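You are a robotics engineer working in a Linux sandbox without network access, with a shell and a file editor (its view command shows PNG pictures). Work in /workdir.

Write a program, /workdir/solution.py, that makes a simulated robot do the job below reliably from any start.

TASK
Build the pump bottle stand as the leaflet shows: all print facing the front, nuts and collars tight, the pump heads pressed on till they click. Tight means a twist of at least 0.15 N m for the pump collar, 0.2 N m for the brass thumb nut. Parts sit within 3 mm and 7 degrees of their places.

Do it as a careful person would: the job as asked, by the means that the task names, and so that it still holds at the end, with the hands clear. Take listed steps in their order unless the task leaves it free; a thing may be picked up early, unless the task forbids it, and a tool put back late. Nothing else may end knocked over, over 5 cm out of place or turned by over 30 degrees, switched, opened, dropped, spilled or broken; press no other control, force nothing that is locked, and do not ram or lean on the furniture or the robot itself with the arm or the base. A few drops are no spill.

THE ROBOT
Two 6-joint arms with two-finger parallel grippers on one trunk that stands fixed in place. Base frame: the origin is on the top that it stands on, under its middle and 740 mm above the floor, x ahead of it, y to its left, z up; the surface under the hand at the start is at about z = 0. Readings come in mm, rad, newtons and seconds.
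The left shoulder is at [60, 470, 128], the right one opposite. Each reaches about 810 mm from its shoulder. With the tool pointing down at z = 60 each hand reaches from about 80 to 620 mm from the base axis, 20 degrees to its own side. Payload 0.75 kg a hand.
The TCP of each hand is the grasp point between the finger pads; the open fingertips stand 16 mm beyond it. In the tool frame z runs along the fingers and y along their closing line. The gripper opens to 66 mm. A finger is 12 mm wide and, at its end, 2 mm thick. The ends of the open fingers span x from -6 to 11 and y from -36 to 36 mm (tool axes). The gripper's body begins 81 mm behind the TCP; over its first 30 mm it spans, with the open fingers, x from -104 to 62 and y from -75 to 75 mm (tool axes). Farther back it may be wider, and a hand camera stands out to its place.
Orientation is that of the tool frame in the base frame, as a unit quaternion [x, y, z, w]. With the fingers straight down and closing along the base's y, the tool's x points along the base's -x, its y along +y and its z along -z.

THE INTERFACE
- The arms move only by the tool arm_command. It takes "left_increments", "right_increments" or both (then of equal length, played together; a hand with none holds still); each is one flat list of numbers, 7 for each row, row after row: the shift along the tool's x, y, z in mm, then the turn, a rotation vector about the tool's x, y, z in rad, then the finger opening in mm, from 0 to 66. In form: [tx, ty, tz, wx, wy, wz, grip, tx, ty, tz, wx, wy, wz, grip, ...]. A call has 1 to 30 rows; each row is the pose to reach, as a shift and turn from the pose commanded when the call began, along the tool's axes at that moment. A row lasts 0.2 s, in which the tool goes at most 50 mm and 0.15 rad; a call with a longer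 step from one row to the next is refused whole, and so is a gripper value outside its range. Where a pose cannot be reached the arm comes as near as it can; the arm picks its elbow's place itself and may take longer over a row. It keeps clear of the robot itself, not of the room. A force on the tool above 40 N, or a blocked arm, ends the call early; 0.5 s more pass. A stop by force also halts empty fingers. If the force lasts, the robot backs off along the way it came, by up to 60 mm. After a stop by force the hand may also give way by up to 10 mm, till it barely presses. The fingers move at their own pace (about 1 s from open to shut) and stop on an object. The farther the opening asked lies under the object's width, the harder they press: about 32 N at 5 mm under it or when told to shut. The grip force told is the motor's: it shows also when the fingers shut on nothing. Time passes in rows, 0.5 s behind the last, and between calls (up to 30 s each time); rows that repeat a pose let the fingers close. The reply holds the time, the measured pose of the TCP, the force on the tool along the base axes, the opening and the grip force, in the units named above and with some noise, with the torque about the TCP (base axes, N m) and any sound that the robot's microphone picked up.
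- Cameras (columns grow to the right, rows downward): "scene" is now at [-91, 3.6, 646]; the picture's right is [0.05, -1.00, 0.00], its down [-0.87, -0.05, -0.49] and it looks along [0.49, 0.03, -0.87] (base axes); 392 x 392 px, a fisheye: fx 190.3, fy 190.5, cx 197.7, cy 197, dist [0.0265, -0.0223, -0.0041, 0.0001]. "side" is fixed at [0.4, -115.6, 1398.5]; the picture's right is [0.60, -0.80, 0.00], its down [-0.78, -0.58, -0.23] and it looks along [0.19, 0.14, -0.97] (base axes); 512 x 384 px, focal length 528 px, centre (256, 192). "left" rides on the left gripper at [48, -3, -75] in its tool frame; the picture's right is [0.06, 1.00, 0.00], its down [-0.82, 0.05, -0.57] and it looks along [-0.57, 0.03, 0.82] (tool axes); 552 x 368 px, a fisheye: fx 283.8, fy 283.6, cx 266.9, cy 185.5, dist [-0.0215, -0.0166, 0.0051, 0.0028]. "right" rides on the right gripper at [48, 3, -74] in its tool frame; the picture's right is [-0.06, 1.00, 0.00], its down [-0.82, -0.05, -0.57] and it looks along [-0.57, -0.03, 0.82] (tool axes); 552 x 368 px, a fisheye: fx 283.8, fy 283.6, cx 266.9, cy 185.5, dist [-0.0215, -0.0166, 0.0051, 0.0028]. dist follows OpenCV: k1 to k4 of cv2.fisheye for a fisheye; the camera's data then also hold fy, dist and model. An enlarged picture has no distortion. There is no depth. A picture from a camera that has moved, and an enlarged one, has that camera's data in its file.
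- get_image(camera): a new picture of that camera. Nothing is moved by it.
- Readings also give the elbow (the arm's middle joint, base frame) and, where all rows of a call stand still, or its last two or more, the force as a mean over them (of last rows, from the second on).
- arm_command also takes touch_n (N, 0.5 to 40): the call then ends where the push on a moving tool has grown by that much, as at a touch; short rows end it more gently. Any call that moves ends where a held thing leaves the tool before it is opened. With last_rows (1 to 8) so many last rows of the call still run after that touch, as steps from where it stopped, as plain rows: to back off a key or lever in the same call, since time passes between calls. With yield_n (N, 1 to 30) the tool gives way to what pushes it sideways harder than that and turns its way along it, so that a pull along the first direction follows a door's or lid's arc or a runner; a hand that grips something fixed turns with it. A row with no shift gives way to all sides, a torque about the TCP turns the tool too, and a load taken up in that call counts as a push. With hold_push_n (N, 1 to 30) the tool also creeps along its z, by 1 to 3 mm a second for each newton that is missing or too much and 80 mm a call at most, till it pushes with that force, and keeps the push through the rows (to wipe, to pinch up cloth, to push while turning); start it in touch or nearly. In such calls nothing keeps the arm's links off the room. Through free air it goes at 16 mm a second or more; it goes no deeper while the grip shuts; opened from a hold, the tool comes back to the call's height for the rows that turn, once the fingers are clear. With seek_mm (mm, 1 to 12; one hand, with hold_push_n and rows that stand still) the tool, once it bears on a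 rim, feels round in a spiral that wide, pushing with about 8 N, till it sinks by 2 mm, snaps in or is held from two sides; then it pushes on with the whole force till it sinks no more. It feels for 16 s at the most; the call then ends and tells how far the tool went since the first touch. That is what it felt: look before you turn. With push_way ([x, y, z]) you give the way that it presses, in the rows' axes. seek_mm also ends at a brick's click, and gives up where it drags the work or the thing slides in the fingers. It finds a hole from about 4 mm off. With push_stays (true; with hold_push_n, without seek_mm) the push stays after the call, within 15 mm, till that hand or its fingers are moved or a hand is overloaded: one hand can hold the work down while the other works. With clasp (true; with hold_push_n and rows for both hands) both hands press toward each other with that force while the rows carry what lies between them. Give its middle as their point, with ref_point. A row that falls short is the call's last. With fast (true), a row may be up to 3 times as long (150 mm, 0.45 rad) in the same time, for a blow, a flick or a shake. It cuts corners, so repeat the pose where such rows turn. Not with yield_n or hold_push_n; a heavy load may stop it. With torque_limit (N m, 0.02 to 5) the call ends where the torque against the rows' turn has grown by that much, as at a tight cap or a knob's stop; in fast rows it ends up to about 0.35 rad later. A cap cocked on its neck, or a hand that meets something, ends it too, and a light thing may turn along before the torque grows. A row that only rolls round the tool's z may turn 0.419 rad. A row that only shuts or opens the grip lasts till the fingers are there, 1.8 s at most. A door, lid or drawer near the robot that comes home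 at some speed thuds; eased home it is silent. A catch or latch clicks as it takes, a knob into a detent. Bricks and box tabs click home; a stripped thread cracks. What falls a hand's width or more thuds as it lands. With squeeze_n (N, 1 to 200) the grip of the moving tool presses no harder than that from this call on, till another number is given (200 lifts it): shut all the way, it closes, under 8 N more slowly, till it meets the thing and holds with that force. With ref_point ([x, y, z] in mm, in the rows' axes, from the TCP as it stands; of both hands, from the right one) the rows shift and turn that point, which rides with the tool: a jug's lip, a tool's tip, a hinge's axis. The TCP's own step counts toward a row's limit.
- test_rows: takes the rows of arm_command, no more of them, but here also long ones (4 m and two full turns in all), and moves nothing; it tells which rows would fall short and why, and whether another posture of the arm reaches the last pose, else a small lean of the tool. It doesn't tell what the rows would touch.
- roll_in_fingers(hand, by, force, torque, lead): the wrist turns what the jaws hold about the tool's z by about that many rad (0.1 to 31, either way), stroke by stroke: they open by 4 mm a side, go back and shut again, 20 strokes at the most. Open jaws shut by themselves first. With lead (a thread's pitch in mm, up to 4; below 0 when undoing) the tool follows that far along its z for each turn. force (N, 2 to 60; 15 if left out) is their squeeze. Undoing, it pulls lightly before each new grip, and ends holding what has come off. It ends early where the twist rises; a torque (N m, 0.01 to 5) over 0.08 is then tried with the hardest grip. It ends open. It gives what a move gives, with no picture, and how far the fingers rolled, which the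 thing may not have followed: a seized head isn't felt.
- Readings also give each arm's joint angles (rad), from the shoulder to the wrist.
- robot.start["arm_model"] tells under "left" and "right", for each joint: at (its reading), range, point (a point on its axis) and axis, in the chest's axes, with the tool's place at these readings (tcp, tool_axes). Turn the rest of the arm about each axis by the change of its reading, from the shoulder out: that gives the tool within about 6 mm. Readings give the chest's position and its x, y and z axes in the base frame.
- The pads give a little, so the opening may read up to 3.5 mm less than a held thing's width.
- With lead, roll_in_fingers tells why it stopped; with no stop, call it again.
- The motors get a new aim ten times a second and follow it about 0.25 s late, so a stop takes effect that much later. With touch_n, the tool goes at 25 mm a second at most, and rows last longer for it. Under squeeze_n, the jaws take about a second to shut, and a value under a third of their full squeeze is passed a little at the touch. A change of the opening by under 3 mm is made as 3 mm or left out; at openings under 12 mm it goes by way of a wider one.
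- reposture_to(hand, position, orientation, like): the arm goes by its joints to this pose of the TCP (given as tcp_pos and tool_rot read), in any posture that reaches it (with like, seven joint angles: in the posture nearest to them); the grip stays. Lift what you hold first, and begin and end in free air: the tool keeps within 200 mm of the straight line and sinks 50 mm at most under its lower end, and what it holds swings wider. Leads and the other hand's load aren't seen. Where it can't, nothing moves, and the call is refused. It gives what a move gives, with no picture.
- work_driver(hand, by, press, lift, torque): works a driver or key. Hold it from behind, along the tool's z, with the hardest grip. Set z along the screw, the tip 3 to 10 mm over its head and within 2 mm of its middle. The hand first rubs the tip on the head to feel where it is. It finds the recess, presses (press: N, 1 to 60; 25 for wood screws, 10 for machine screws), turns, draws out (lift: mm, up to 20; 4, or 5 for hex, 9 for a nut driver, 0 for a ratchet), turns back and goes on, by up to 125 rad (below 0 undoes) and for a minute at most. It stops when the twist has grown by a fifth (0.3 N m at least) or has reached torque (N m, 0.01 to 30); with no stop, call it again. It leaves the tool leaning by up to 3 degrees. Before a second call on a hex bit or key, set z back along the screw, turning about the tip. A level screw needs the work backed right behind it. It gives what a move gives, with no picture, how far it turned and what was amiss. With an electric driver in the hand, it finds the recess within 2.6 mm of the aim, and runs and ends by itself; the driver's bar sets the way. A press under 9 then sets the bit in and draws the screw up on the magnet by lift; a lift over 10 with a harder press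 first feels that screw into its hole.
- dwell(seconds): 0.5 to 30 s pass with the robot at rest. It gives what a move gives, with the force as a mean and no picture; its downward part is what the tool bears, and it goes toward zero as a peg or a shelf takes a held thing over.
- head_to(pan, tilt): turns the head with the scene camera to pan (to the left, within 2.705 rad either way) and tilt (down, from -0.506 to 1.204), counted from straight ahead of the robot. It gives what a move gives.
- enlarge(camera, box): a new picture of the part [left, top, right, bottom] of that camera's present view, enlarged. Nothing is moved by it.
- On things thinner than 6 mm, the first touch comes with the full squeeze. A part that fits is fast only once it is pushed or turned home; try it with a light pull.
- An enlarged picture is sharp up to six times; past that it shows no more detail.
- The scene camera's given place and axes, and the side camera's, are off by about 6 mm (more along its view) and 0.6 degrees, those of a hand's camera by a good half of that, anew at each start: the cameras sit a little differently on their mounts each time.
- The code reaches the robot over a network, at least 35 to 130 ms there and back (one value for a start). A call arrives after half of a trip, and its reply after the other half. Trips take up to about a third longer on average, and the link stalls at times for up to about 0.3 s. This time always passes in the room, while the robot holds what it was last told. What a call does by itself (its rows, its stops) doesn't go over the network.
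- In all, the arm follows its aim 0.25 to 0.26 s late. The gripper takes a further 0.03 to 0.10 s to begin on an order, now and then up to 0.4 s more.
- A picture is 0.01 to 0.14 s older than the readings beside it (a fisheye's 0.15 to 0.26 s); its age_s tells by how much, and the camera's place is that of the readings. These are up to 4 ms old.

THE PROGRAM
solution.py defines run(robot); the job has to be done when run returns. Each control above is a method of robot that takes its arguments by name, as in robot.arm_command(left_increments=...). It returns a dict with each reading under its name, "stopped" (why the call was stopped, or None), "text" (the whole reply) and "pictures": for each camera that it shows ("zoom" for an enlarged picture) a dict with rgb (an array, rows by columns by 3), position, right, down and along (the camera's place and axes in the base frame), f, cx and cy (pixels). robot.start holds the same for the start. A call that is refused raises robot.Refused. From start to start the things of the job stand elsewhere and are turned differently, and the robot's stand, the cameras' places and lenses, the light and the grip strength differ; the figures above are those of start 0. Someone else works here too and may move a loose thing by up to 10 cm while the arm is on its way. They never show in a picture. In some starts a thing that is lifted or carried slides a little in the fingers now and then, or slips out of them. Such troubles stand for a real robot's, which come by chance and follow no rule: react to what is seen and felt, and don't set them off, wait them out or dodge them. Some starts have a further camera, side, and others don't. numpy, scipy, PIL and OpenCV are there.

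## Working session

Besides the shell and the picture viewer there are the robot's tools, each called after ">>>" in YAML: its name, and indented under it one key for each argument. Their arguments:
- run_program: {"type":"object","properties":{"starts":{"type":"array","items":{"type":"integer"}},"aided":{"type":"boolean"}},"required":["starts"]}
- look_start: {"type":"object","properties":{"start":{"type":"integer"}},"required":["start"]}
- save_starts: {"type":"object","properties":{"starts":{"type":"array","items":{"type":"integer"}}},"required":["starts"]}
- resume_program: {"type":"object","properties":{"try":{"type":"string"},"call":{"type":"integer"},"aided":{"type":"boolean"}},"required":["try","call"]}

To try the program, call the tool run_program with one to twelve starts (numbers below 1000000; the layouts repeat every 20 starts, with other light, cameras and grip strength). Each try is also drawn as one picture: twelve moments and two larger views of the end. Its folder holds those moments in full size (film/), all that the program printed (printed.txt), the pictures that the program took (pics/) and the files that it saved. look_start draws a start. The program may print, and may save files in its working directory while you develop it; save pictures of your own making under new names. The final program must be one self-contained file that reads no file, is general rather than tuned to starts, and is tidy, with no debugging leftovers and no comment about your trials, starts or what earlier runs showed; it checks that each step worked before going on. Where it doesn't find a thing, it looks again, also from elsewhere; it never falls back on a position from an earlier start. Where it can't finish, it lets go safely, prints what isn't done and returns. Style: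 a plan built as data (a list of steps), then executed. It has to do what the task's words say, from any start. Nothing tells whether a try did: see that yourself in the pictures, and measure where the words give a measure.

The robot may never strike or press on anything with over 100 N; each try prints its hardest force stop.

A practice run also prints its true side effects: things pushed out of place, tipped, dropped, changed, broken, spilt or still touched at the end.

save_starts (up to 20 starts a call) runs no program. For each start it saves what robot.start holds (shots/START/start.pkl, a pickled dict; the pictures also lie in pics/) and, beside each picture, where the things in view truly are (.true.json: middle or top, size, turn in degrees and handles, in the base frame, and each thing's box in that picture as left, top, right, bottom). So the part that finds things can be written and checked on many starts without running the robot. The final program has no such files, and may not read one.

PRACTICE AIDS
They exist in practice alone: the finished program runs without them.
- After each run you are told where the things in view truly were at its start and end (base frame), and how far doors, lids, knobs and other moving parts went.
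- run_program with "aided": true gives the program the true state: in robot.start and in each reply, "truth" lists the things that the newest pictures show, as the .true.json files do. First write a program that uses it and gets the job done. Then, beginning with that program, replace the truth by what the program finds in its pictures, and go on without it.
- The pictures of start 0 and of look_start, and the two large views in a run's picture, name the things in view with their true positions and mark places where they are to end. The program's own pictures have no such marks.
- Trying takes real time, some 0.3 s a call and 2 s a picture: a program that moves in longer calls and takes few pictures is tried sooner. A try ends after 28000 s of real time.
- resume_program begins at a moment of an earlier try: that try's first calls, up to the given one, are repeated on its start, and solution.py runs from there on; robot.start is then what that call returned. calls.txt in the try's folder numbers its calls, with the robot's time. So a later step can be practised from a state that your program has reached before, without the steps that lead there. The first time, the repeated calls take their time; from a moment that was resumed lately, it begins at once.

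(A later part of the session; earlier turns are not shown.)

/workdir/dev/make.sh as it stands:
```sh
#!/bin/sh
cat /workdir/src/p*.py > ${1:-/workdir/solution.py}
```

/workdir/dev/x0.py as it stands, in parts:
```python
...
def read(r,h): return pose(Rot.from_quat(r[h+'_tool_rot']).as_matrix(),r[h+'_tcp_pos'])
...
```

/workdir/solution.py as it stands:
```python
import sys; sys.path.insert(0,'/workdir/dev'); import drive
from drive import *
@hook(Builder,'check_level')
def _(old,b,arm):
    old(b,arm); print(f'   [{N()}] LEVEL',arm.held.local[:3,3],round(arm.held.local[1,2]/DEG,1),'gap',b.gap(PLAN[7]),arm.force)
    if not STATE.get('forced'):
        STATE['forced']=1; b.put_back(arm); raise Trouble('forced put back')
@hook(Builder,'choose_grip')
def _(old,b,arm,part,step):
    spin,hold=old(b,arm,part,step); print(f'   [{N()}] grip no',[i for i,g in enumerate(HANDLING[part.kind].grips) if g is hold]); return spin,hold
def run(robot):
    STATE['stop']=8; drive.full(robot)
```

```bash
cd /workdir; ls runs | tail -8; for d in runs/061*; do echo == $d; grep 'LEVEL\|grip no\| ! \|force' $d/log.txt | cut -c1-200 | head -30; done
```

```text
058_start1044
058_start1045
059_start1041
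060_start1041
061_start1061
061_start1062
061_start1063
061_start1066
== runs/061_start1061
   [39] grip 0 -> 9.9 force 30.3
   [43] grip 44 -> 43.7 force 0.1
   [50] grip 0 -> 9.9 force 30.4
   [56] grip 44 -> 43.7 force 0.0
   [62] grip 0 -> 9.9 force 30.4
   [66] grip 44 -> 43.7 force 0.2
   [75] grip 0 -> 9.9 force 29.2
   [79] ! stops so far: 1, the hardest at 40 N | stopped in row 2 (right hand): the force on the tool passed its limit at 40 N (the readings are from after the stop); the commanded pose is now the mea
   [81] grip 44 -> 43.7 force 0.1
   [86] grip no [0]
   [92] grip 0 -> 44.8 force 30.5
   [107] grip 57 -> 57.0 force 0.1
   [110] grip no [0]
   [120] grip 0 -> 44.8 force 30.5
   [134] grip 57 -> 57.0 force 0.1
   [137] grip no [0]
   [141] grip no [0]
   [152] grip 0 -> 44.8 force 29.6
   [168] grip 57 -> 57.0 force 0.0
   [171] grip no [1]
   [182] grip 0 -> 22.8 force 30.3
   [198] grip 35 -> 34.6 force 0.0
   [201] grip no [0]
   [205] grip no [0]
   [212] grip 0 -> 22.8 force 29.8
   [229] grip 35 -> 35.0 force 0.0
   [232] grip no [0]
   [242] grip 0 -> 22.8 force 30.1
   [260] grip 35 -> 35.0 force 0.0
   [263] grip no [0]
== runs/061_start1062
   [40] grip 0 -> 9.6 force 33.1
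   [45] grip 44 -> 43.7 force 0.1
   [53] grip 0 -> 9.6 force 33.2
   [58] grip 44 -> 43.7 force 0.1
   [65] grip 0 -> 9.6 force 33.0
   [71] grip 44 -> 43.7 force 0.1
   [77] grip 0 -> 10.8 force 32.6
   [78] ! stops so far: 1, the hardest at 40 N | stopped in row 3 (right hand): the force on the tool passed its limit at 40 N (the readings are from after the stop); the commanded pose is now the mea
   [80] grip 44 -> 44.4 force 0.0
   [88] grip 0 -> 10.3 force 33.2
   [89] ! stops so far: 2, the hardest at 40 N | stopped in row 3 (right hand): the force on the tool passed its limit at 40 N (the readings are from after the stop); the commanded pose is now the mea
   [91] grip 44 -> 43.7 force 0.1
   [99] grip 0 -> 9.8 force 33.1
   [100] ! stops so far: 3, the hardest at 40 N | stopped in row 4 (right hand): the force on the tool passed its limit at 40 N (the readings are from after the stop); the commanded pose is now the me
   [102] grip 44 -> 43.7 force 0.0
   [113] grip 0 -> 9.6 force 33.2
   [117] grip 44 -> 43.7 force 0.1
   [124] grip 0 -> 9.6 force 32.6
   [128] ! stops so far: 4, the hardest at 40 N | stopped in row 2 (right hand): the force on the tool passed its limit at 40 N (the readings are from after the stop); the commanded pose is now the me
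   [131] grip 22 -> 21.6 force 0.1
   [136] grip no [0]
   [145] grip 0 -> 44.9 force 33.4
   [161] grip 57 -> 56.9 force 0.0
   [164] grip no [0]
   [168] grip no [0]
   [176] grip 0 -> 44.9 force 32.8
   [193] grip 57 -> 56.9 force 0.1
   [196] grip no [0]
   [204] grip 0 -> 44.9 force 32.9
   [217] grip 57 -> 56.9 force 0.1
== runs/061_start1063
   [39] grip 0 -> 9.7 force 31.5
   [43] grip 44 -> 43.6 force 0.1
   [50] grip 0 -> 9.7 force 31.0
   [54] grip 44 -> 43.6 force 0.1
   [61] grip 0 -> 9.7 force 31.0
   [65] grip 44 -> 44.3 force 0.1
   [73] grip 0 -> 9.7 force 31.3
   [79] grip 44 -> 43.6 force 0.0
   [86] grip 0 -> 9.7 force 30.7
   [90] grip 44 -> 43.6 force 0.1
   [98] grip 0 -> 9.7 force 30.8
   [101] grip 44 -> 43.6 force 0.1
   [104] grip no [0]
   [108] grip no [0]
   [116] grip 0 -> 45.0 force 31.1
   [129] grip 57 -> 56.9 force 0.0
   [133] grip no [1]
   [142] grip 0 -> 45.0 force 31.2
   [158] grip 57 -> 56.9 force 0.1
   [161] grip no [0]
   [171] grip 0 -> 45.0 force 30.8
   [185] grip 57 -> 56.9 force 0.1
   [188] grip no [0]
   [195] grip 0 -> 22.7 force 30.9
   [209] grip 35 -> 34.9 force 0.1
   [212] grip no [0]
   [219] grip 0 -> 22.7 force 31.0
   [241] grip 35 -> 34.9 force 0.0
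   [244] grip no [0]
   [252] grip 0 -> 23.0 force 30.9
== runs/061_start1066
   [39] grip 0 -> 9.7 force 25.4
   [42] grip 44 -> 43.7 force 0.0
   [49] grip 0 -> 9.9 force 25.5
   [55] grip 44 -> 44.1 force 0.1
   [62] grip 0 -> 9.9 force 24.5
   [65] grip 44 -> 43.7 force 0.0
   [73] grip 0 -> 9.7 force 24.6
   [79] grip 44 -> 43.9 force 0.2
   [85] grip 0 -> 9.7 force 25.0
   [89] grip 44 -> 43.9 force 0.0
   [92] grip no [0]
   [98] grip 0 -> 44.8 force 25.0
   [113] grip 57 -> 56.8 force 0.0
   [116] grip no [0]
   [123] grip 0 -> 45.0 force 25.0
   [140] grip 57 -> 57.0 force 0.1
   [143] grip no [0]
   [150] grip 0 -> 45.0 force 24.8
   [166] grip 57 -> 56.8 force 0.0
   [169] grip no [0]
   [176] grip 0 -> 23.0 force 25.2
   [190] grip 35 -> 35.0 force 0.1
   [193] grip no [0]
   [200] grip 0 -> 23.0 force 25.0
   [216] grip 35 -> 35.0 force 0.1
   [219] grip no [0]
   [226] grip 0 -> 23.0 force 25.1
   [244] grip 35 -> 35.0 force 0.0
   [247] grip no [0]
   [254] grip 0 -> 37.0 force 25.5
```

```bash
cd /workdir; dev/make.sh; wc -l solution.py; awk 'length>100' solution.py | head; python3 -c "import ast;ast.parse(open('solution.py').read())"; sed -n 1,200p runs/061_start1062/log.txt | grep -n '' | sed -n 1,130p | cut -c1-220; grep LEVEL runs/061*/log.txt | cut -c1-150
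```

```text
2069 solution.py
1:== 0 stand call 0 t=0 real 0 cpu 1
2:   [21] see stand: ok 0.98 s1.4 d=[-4.1  8.3  4.3] [0.  0.3 2.8]
3:   [21] see stand: ok 0.98 s1.4 d=[ 1.   0.3 -0.4] [-0.2 -0.3  0.1]
4:   [21] see stand: ok 0.95 s1.5 d=[ 0.7 -0.5 -0.5] [ 0.2 -0.2  0. ]
5:   [21] see stand: ok 0.95 s1.6 d=[-0.  -0.1  0.5] [-0.3  0.1 -0. ]
6:   [21] see stand: ok 0.95 s0.8 d=[-0.   0.1  0.8] [ 0.1 -0.  -0. ]
7:   [21] see stand: ok 0.98 s1.2 d=[-0.9  9.2  3. ] [-0.3 -0.5  2.9]
8:   [21] see stand: ok 0.95 s1.7 d=[ 0.9 -1.6  0.2] [ 0.2 -0.2 -0. ]
9:   [21] see stand: ok 0.94 s1.4 d=[0.  0.5 0.2] [-0.   0.3 -0.1]
10:   [21] see stand: ok 0.96 s1.7 d=[-0.7  0.6  1.5] [ 0.2  0.2 -0. ]
11:   [21] see stand: ok 0.98 s1.2 d=[-0.3  0.4  0.3] [ 0.   0.1 -0.1]
12:   [21] see stand: ok 0.97 s1.1 d=[1.9 5.6 3.1] [-0.2 -1.1  2.8]
13:   [21] see stand: ok 0.93 s1.9 d=[-0.5  1.1 -0.1] [-0.1  0.6 -0.1]
14:   [21] see stand: ok 0.96 s1.7 d=[-0.6  1.2  1.9] [0.2 0.1 0. ]
15:   [21] see stand: ok 0.98 s1.2 d=[-0.3  0.4  0.3] [ 0.   0.1 -0.1]
16:   [21] see stand: ok 0.97 s0.7 d=[-0.  -0.1 -0.5] [-0.1  0.   0.1]
17:   [21] see stand: ok 0.94 s1.1 d=[-3.2  7.   3.9] [-0.6 -0.7  2.6]
18:   [21] see stand: ok 0.96 s1.2 d=[1.1 0.2 1.4] [ 0.2 -0.1  0. ]
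19:   [21] see stand: ok 0.98 s1.8 d=[-0.5  1.  -0.8] [0.1 0.3 0. ]
20:   [21] see stand: ok 0.98 s1.8 d=[ 0.5  0.4 -1.1] [-0.   0.1  0.2]
21:   [21] see stand: ok 0.95 s2.4 d=[ 1.  -0.4 -1. ] [0.1 0.  0.1]
22:   [21] see stand: ok 0.95 s1.2 d=[-2.3  6.3  4.6] [-0.2 -0.7  2.8]
23:   [21] see stand: ok 0.98 s1.3 d=[-0.6  1.  -0.3] [0.1 0.4 0. ]
24:   [21] see stand: ok 0.98 s1.2 d=[ 0.5  0.1 -0.7] [-0.1 -0.1  0.1]
25:   [21] see stand: ok 0.95 s1.4 d=[ 0.3 -0.3 -0.7] [ 0.2 -0.1  0. ]
26:   [21] see stand: ok 0.95 s1.5 d=[0.1 0.  0.3] [-0.2  0.1 -0. ]
27:   [35] see stand: ok 0.98 s0.6 d=[-1.2  7.   2.8] [1.  0.2 0.9]
28:   [35] see stand: ok 0.94 s1.2 d=[-0.7  0.5 -0.6] [ 0.3 -0.1  0.1]
29:   [35] see stand: ok 0.88 s1.7 d=[-0.7 -0.5  0.3] [ 0.2 -0.2 -0.1]
30:   [35] see stand: ok 0.92 s1.6 d=[-0.5 -0.4  0.6] [-0.1 -0.2  0.1]
31:   [35] see stand: ok 0.93 s1.1 d=[-0.2 -0.2  0.6] [ 0.1 -0.   0.1]
32:   [35] see stand: ok 0.95 s0.6 d=[-0.6  7.1  1.3] [ 1.4 -0.1  1. ]
33:   [35] see stand: ok 0.88 s1.4 d=[-0.7 -0.6  0.9] [ 0.2 -0.1 -0.2]
34:   [35] see stand: ok 0.92 s1.4 d=[-0.1 -0.5  0.4] [-0.2 -0.2  0.1]
35:   [35] see stand: ok 0.93 s0.8 d=[-0.1  0.   0.6] [ 0.1 -0.   0.1]
36:   [35] see stand: ok 0.98 s0.6 d=[ 0.5  0.3 -0.2] [ 0. -0. -0.]
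37:   [35] see stand: ok 0.89 s0.8 d=[-0.6  6.6  1.4] [ 1.6 -0.2  0.8]
38:   [35] see stand: ok 0.90 s1.1 d=[ 0.3 -0.4 -0.4] [-0.3 -0.3  0.1]
39:   [35] see stand: ok 0.93 s0.8 d=[0.2 0.1 0.5] [ 0.1 -0.1  0.1]
40:   [35] see stand: ok 0.98 s0.7 d=[ 0.6  0.4 -0.3] [ 0.  -0.1 -0. ]
41:   [35] see stand: ok 0.95 s0.7 d=[-0.   0.2 -0.3] [0.  0.  0.1]
42:   [35] see stand: ok 0.92 s0.9 d=[-0.9  4.5  2.3] [ 1.3 -0.5  1.2]
43:   [35] see stand: ok 0.93 s0.6 d=[-0.7 -0.3  0.2] [0.  0.1 0.1]
44:   [35] see stand: ok 0.98 s0.8 d=[ 0.6  0.5 -0.3] [ 0.1 -0.1 -0. ]
45:   [35] see stand: ok 0.95 s0.8 d=[-0.2  0.4 -0.2] [0.1 0.  0.1]
46:   [35] see stand: ok 0.89 s0.5 d=[-0.4 -0.   0. ] [ 0.   0.1 -0. ]
47:   [35] see stand: ok 0.93 s0.8 d=[-3.4  5.9  4.8] [1.5 0.  1.1]
48:   [35] see stand: ok 0.97 s0.9 d=[ 0.9  0.6 -0.7] [ 0.1 -0.1 -0.1]
49:   [35] see stand: ok 0.95 s0.7 d=[-0.3  0.3 -0.3] [0. 0. 0.]
50:   [35] see stand: ok 0.89 s0.5 d=[-0.3 -0.   0.1] [ 0.   0.  -0.1]
51:   [35] see stand: ok 0.91 s1.7 d=[-0.2 -0.3  0.3] [-0.3 -0.1  0. ]
52:   [36] drag [308.98 -96.48] -93 118.0 [ 211.1  -168.35]
53:   [38] see stand: ok 0.93 s0.8 d=[ 0.2 -0.1 -0.6] [-0.  -0.  -0.1]
54:   [39] settle True 0 calls miss [-0.5 -0.7 -1.5] -> [-0.5 -0.7 -1.5] 0.3deg strain 1.5
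55:   [40] grip 0 -> 9.6 force 33.1
56:   [45] grip 44 -> 43.7 force 0.1
57:   [47] see stand: ok 0.93 s1.0 d=[ 2.1 -4.1  0.5] [-0.   0.1  2.2]
58:   [47] drag [257.23 -63.58] -114 -118.0 [395.35   1.23]
59:   [50] see stand: ok 0.95 s0.7 d=[-0.1 -0.6 -0.7] [-0.1  0.  -0.1]
60:   [51] settle True 1 calls miss [ 1.2  1.5 -0.2] -> [1.4 0.3 2.2] 0.2deg strain 3.5
61:   [53] grip 0 -> 9.6 force 33.2
62:   [58] grip 44 -> 43.7 force 0.1
63:   [60] see stand: ok 0.99 s1.1 d=[-3.4 -0.5 -1.1] [-0.1  0.   0.6]
64:   [60] drag [308.62 -80.16] -136 118.0 [168.32   0.52]
65:   [63] see stand: ok 0.96 s1.2 d=[-1.2 -1.3 -0.1] [-0.  0. -0.]
66:   [64] settle True 0 calls miss [-0.5 -0.4 -1.1] -> [-0.5 -0.4 -1.1] 0.6deg strain 1.2
67:   [65] grip 0 -> 9.6 force 33.0
68:   [71] grip 44 -> 43.7 force 0.1
69:   [73] see stand: ok 0.93 s1.0 d=[ 4.6 -3.2  0.5] [-0. -0.  2.]
70:   [73] drag [281.78  15.62] -173 -118.0 [395.88 -79.53]
71:   [75] see stand: ok 0.94 s1.9 d=[-0.3  0.7 -0.9] [ 0.1 -0.3  0.2]
72:   [76] settle True 0 calls miss [0.4 1.  2.7] -> [0.4 1.  2.7] 0.3deg strain 3.5
73:   [77] grip 0 -> 10.8 force 32.6
74:   [78] ! stops so far: 1, the hardest at 40 N | stopped in row 3 (right hand): the force on the tool passed its limit at 40 N (the readings are from after the stop); the commanded pose is now the measured one
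75:   [80] grip 44 -> 44.4 force 0.0
76:   [82] see stand: ok 0.98 s1.0 d=[-3.9 -0.4 -0.3] [-0.  -0.   0.6]
77:   [82] drag [282.89   8.92] -175 -118.0 [395.88 -79.53]
78:   [85] see stand: ok 0.97 s0.4 d=[ 0.1  0.3 -0.1] [ 0.  -0.   0.1]
79:   [86] settle True 1 calls miss [1.4 1.9 6. ] -> [0.9 1.2 4.1] 0.6deg strain 9.1
80:   [88] grip 0 -> 10.3 force 33.2
81:   [89] ! stops so far: 2, the hardest at 40 N | stopped in row 3 (right hand): the force on the tool passed its limit at 40 N (the readings are from after the stop); the commanded pose is now the measured one
82:   [91] grip 44 -> 43.7 force 0.1
83:   [93] see stand: ok 0.96 s0.7 d=[-2.5 -0.5 -0.1] [-0.   0.   0.7]
84:   [93] drag [282.23   2.18] -177 -118.0 [355.88 -38.49]
85:   [96] see stand: ok 0.96 s1.3 d=[ 0.9  0.7 -0.3] [-0.  -0.1 -0. ]
86:   [97] settle True 1 calls miss [0.9 1.7 3.4] -> [-0.3 -0.   3.7] 0.4deg strain 3.9
87:   [99] grip 0 -> 9.8 force 33.1
88:   [100] ! stops so far: 3, the hardest at 40 N | stopped in row 4 (right hand): the force on the tool passed its limit at 40 N (the readings are from after the stop); the commanded pose is now the measured one
89:   [102] grip 44 -> 43.7 force 0.0
90:   [104] see stand: ok 0.95 s1.2 d=[ 0.1 -0.3 -0.1] [-0.1 -0.1  0.9]
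91:   [104] drag [275.22  -6.41] -180 118.0 [134.12  42.23]
92:   [108] see stand: ok 0.95 s1.3 d=[ 1.5 -0.7  0.4] [-0.1 -0.1  0.2]
93:   [109] settle True 3 calls miss [ 3.5 -0.3  1.7] -> [-0.7  0.7  5.2] 0.4deg strain 6.8
94:   [113] grip 0 -> 9.6 force 33.2
95:   [117] grip 44 -> 43.7 force 0.1
96:   [119] see stand: ok 0.97 s0.6 d=[ 0.6 -2.1  0.2] [0.  0.1 0.9]
97:   [119] drag [249.68  25.02] 170 -118.0 [355.88 -38.49]
98:   [122] see stand: ok 0.96 s1.1 d=[-0.5  0.2 -0.5] [-0.   0.1 -0.2]
99:   [123] settle True 0 calls miss [ 0.9 -0.8  2.5] -> [ 0.9 -0.8  2.5] 0.4deg strain 2.5
100:   [124] grip 0 -> 9.6 force 32.6
101:   [128] ! stops so far: 4, the hardest at 40 N | stopped in row 2 (right hand): the force on the tool passed its limit at 40 N (the readings are from after the stop); the commanded pose is now the measured one
102:stand: the right arm was stopped on its way
103:!! recover [128] [('left', 43.7, None), ('right', 9.6, None)] 
104:   [131] grip 22 -> 21.6 force 0.1
105:   [135] recovered [246.2   -1.44   0.  ] None |  | 
106:== 1 shampoo sign call 135 t=304 real 401 cpu 80
107:   [136] grip no [0]
108:   [138] see shampoo sign: ok 0.81/0.81 s3.2 d=[ 5.2 -1.7 -0.7] [ 0.2 -0.1 -0.7]
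109:   [140] see shampoo sign: ok 0.80/0.80 s1.0 d=[-0.6 -0.3 -0.2] [-0.   0.   0.1]
110:   [140] settle True 0 calls miss [ 0.6 -0.2  2.4] -> [ 0.6 -0.2  2.4] 0.5deg strain 2.4
111:   [141] settle True 3 calls miss [ 1.  -0.   1.7] -> [ 0.8 -0.7  0.8] 0.2deg strain 4.0
112:   [145] grip 0 -> 44.9 force 33.4
113:   [147] see shampoo sign (held): ok 0.99 s0.5 d=[-0.  -0.2  0.1] [0.  0.3 0.2]
114:   [150] see shampoo sign (held): ok 0.99 s1.3 d=[-0.1  0.1 -0.2] [-0.6 -0.1  0. ]
115:   [151] see stand: ok 0.94 s2.2 d=[ 1.1  1.5 -0.9] [-0.1  0.1 -0.3]
116:   [153] see shampoo sign (held): ok 0.99 s1.3 d=[-0.1  0.2 -0.2] [-0.3 -0.2 -0.2]
117:   [154] see stand: ok 0.78 s1.0 d=[0.  0.3 0.3] [ 0.1  0.1 -0. ]
118:   [154] settle True 4 calls miss [ 1.8 -1.1  1.8] -> [ 0.4 -0.3  0.9] 0.2deg strain 8.6
119:   [159] sink True [ 0.78  0.5  -0.78] [1.2 1.  7.2]
120:   [161] grip 57 -> 56.9 force 0.0
121:   [163] see stand: ok 0.94 s1.8 d=[-0.1 -0.  -0. ] [ 0.1 -0.1  0.1]
122:   [163] see shampoo sign: ok 0.97 s1.8 d=[ 0.1 -0.9 -0.2] [-2.1 -0.  -0.3]
123:   [163] CONFIRM shampoo sign True [ 0.  -0.9 -0.2] tilt 2.1 yaw -0.3 |  | 
124:== 2 conditioner sign call 163 t=346 real 458 cpu 83
125:   [164] grip no [0]
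126:   [167] see conditioner sign: ok 0.30/0.62 s1.3 d=[ 6.9 -1.1 -0.7] [-0.  -0.2  0.4]
127:   [168] grip no [0]
128:   [172] see conditioner sign: ok 0.77/0.78 s1.1 d=[-0.9 -0.7  0.4] [-0.   0.1 -0.9]
129:   [174] see conditioner sign: ok 0.77/0.77 s0.5 d=[-0.   0.1 -0. ] [-0.   0.1 -0.1]
130:   [174] settle True 0 calls miss [ 1.  -0.2  0.2] -> [ 1.  -0.2  0.2] 0.5deg strain 0.9
runs/061_start1061/log.txt:   [281] LEVEL [ 0.45  0.03 14.98] 0.0 gap 10.09153543549003 [0.9 0.9 2.7]
runs/061_start1061/log.txt:   [313] LEVEL [ 2.35  0.02 18.64] 0.1 gap 8.388438939296563 [-1.1  3.9  1.2]
runs/061_start1062/log.txt:   [339] LEVEL [ 0.29 -0.05 14.7 ] -0.1 gap 8.808453686489003 [-3.4 12.4 -2.4]
runs/061_start1062/log.txt:   [379] LEVEL [-1.13 -0.08 13.98] -0.1 gap 9.8275284754328 [-2.   6.1 -0.4]
runs/061_start1063/log.txt:   [294] LEVEL [ 0.69  0.02 15.28] 0.2 gap 19.141888424760538 [-1.   0.9  9. ]
runs/061_start1063/log.txt:   [330] LEVEL [-0.34  0.04 12.38] -0.9 gap 18.335939023856653 [ 4.1 -9.9 14.8]
runs/061_start1063/log.txt:   [342] LEVEL [-0.38  0.19 12.35] -1.9 gap 7.863181900034661 [ 3.3 -5.3  4.1]
runs/061_start1066/log.txt:   [272] LEVEL [ 0.19  0.03 14.82] 0.4 gap 9.013422850510835 [ 1.9 -2.6  2.8]
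runs/061_start1066/log.txt:   [307] LEVEL [-1.19  0.01 15.05] 0.1 gap 7.9724976815720225 [-0.3  2.5  1.5]
```

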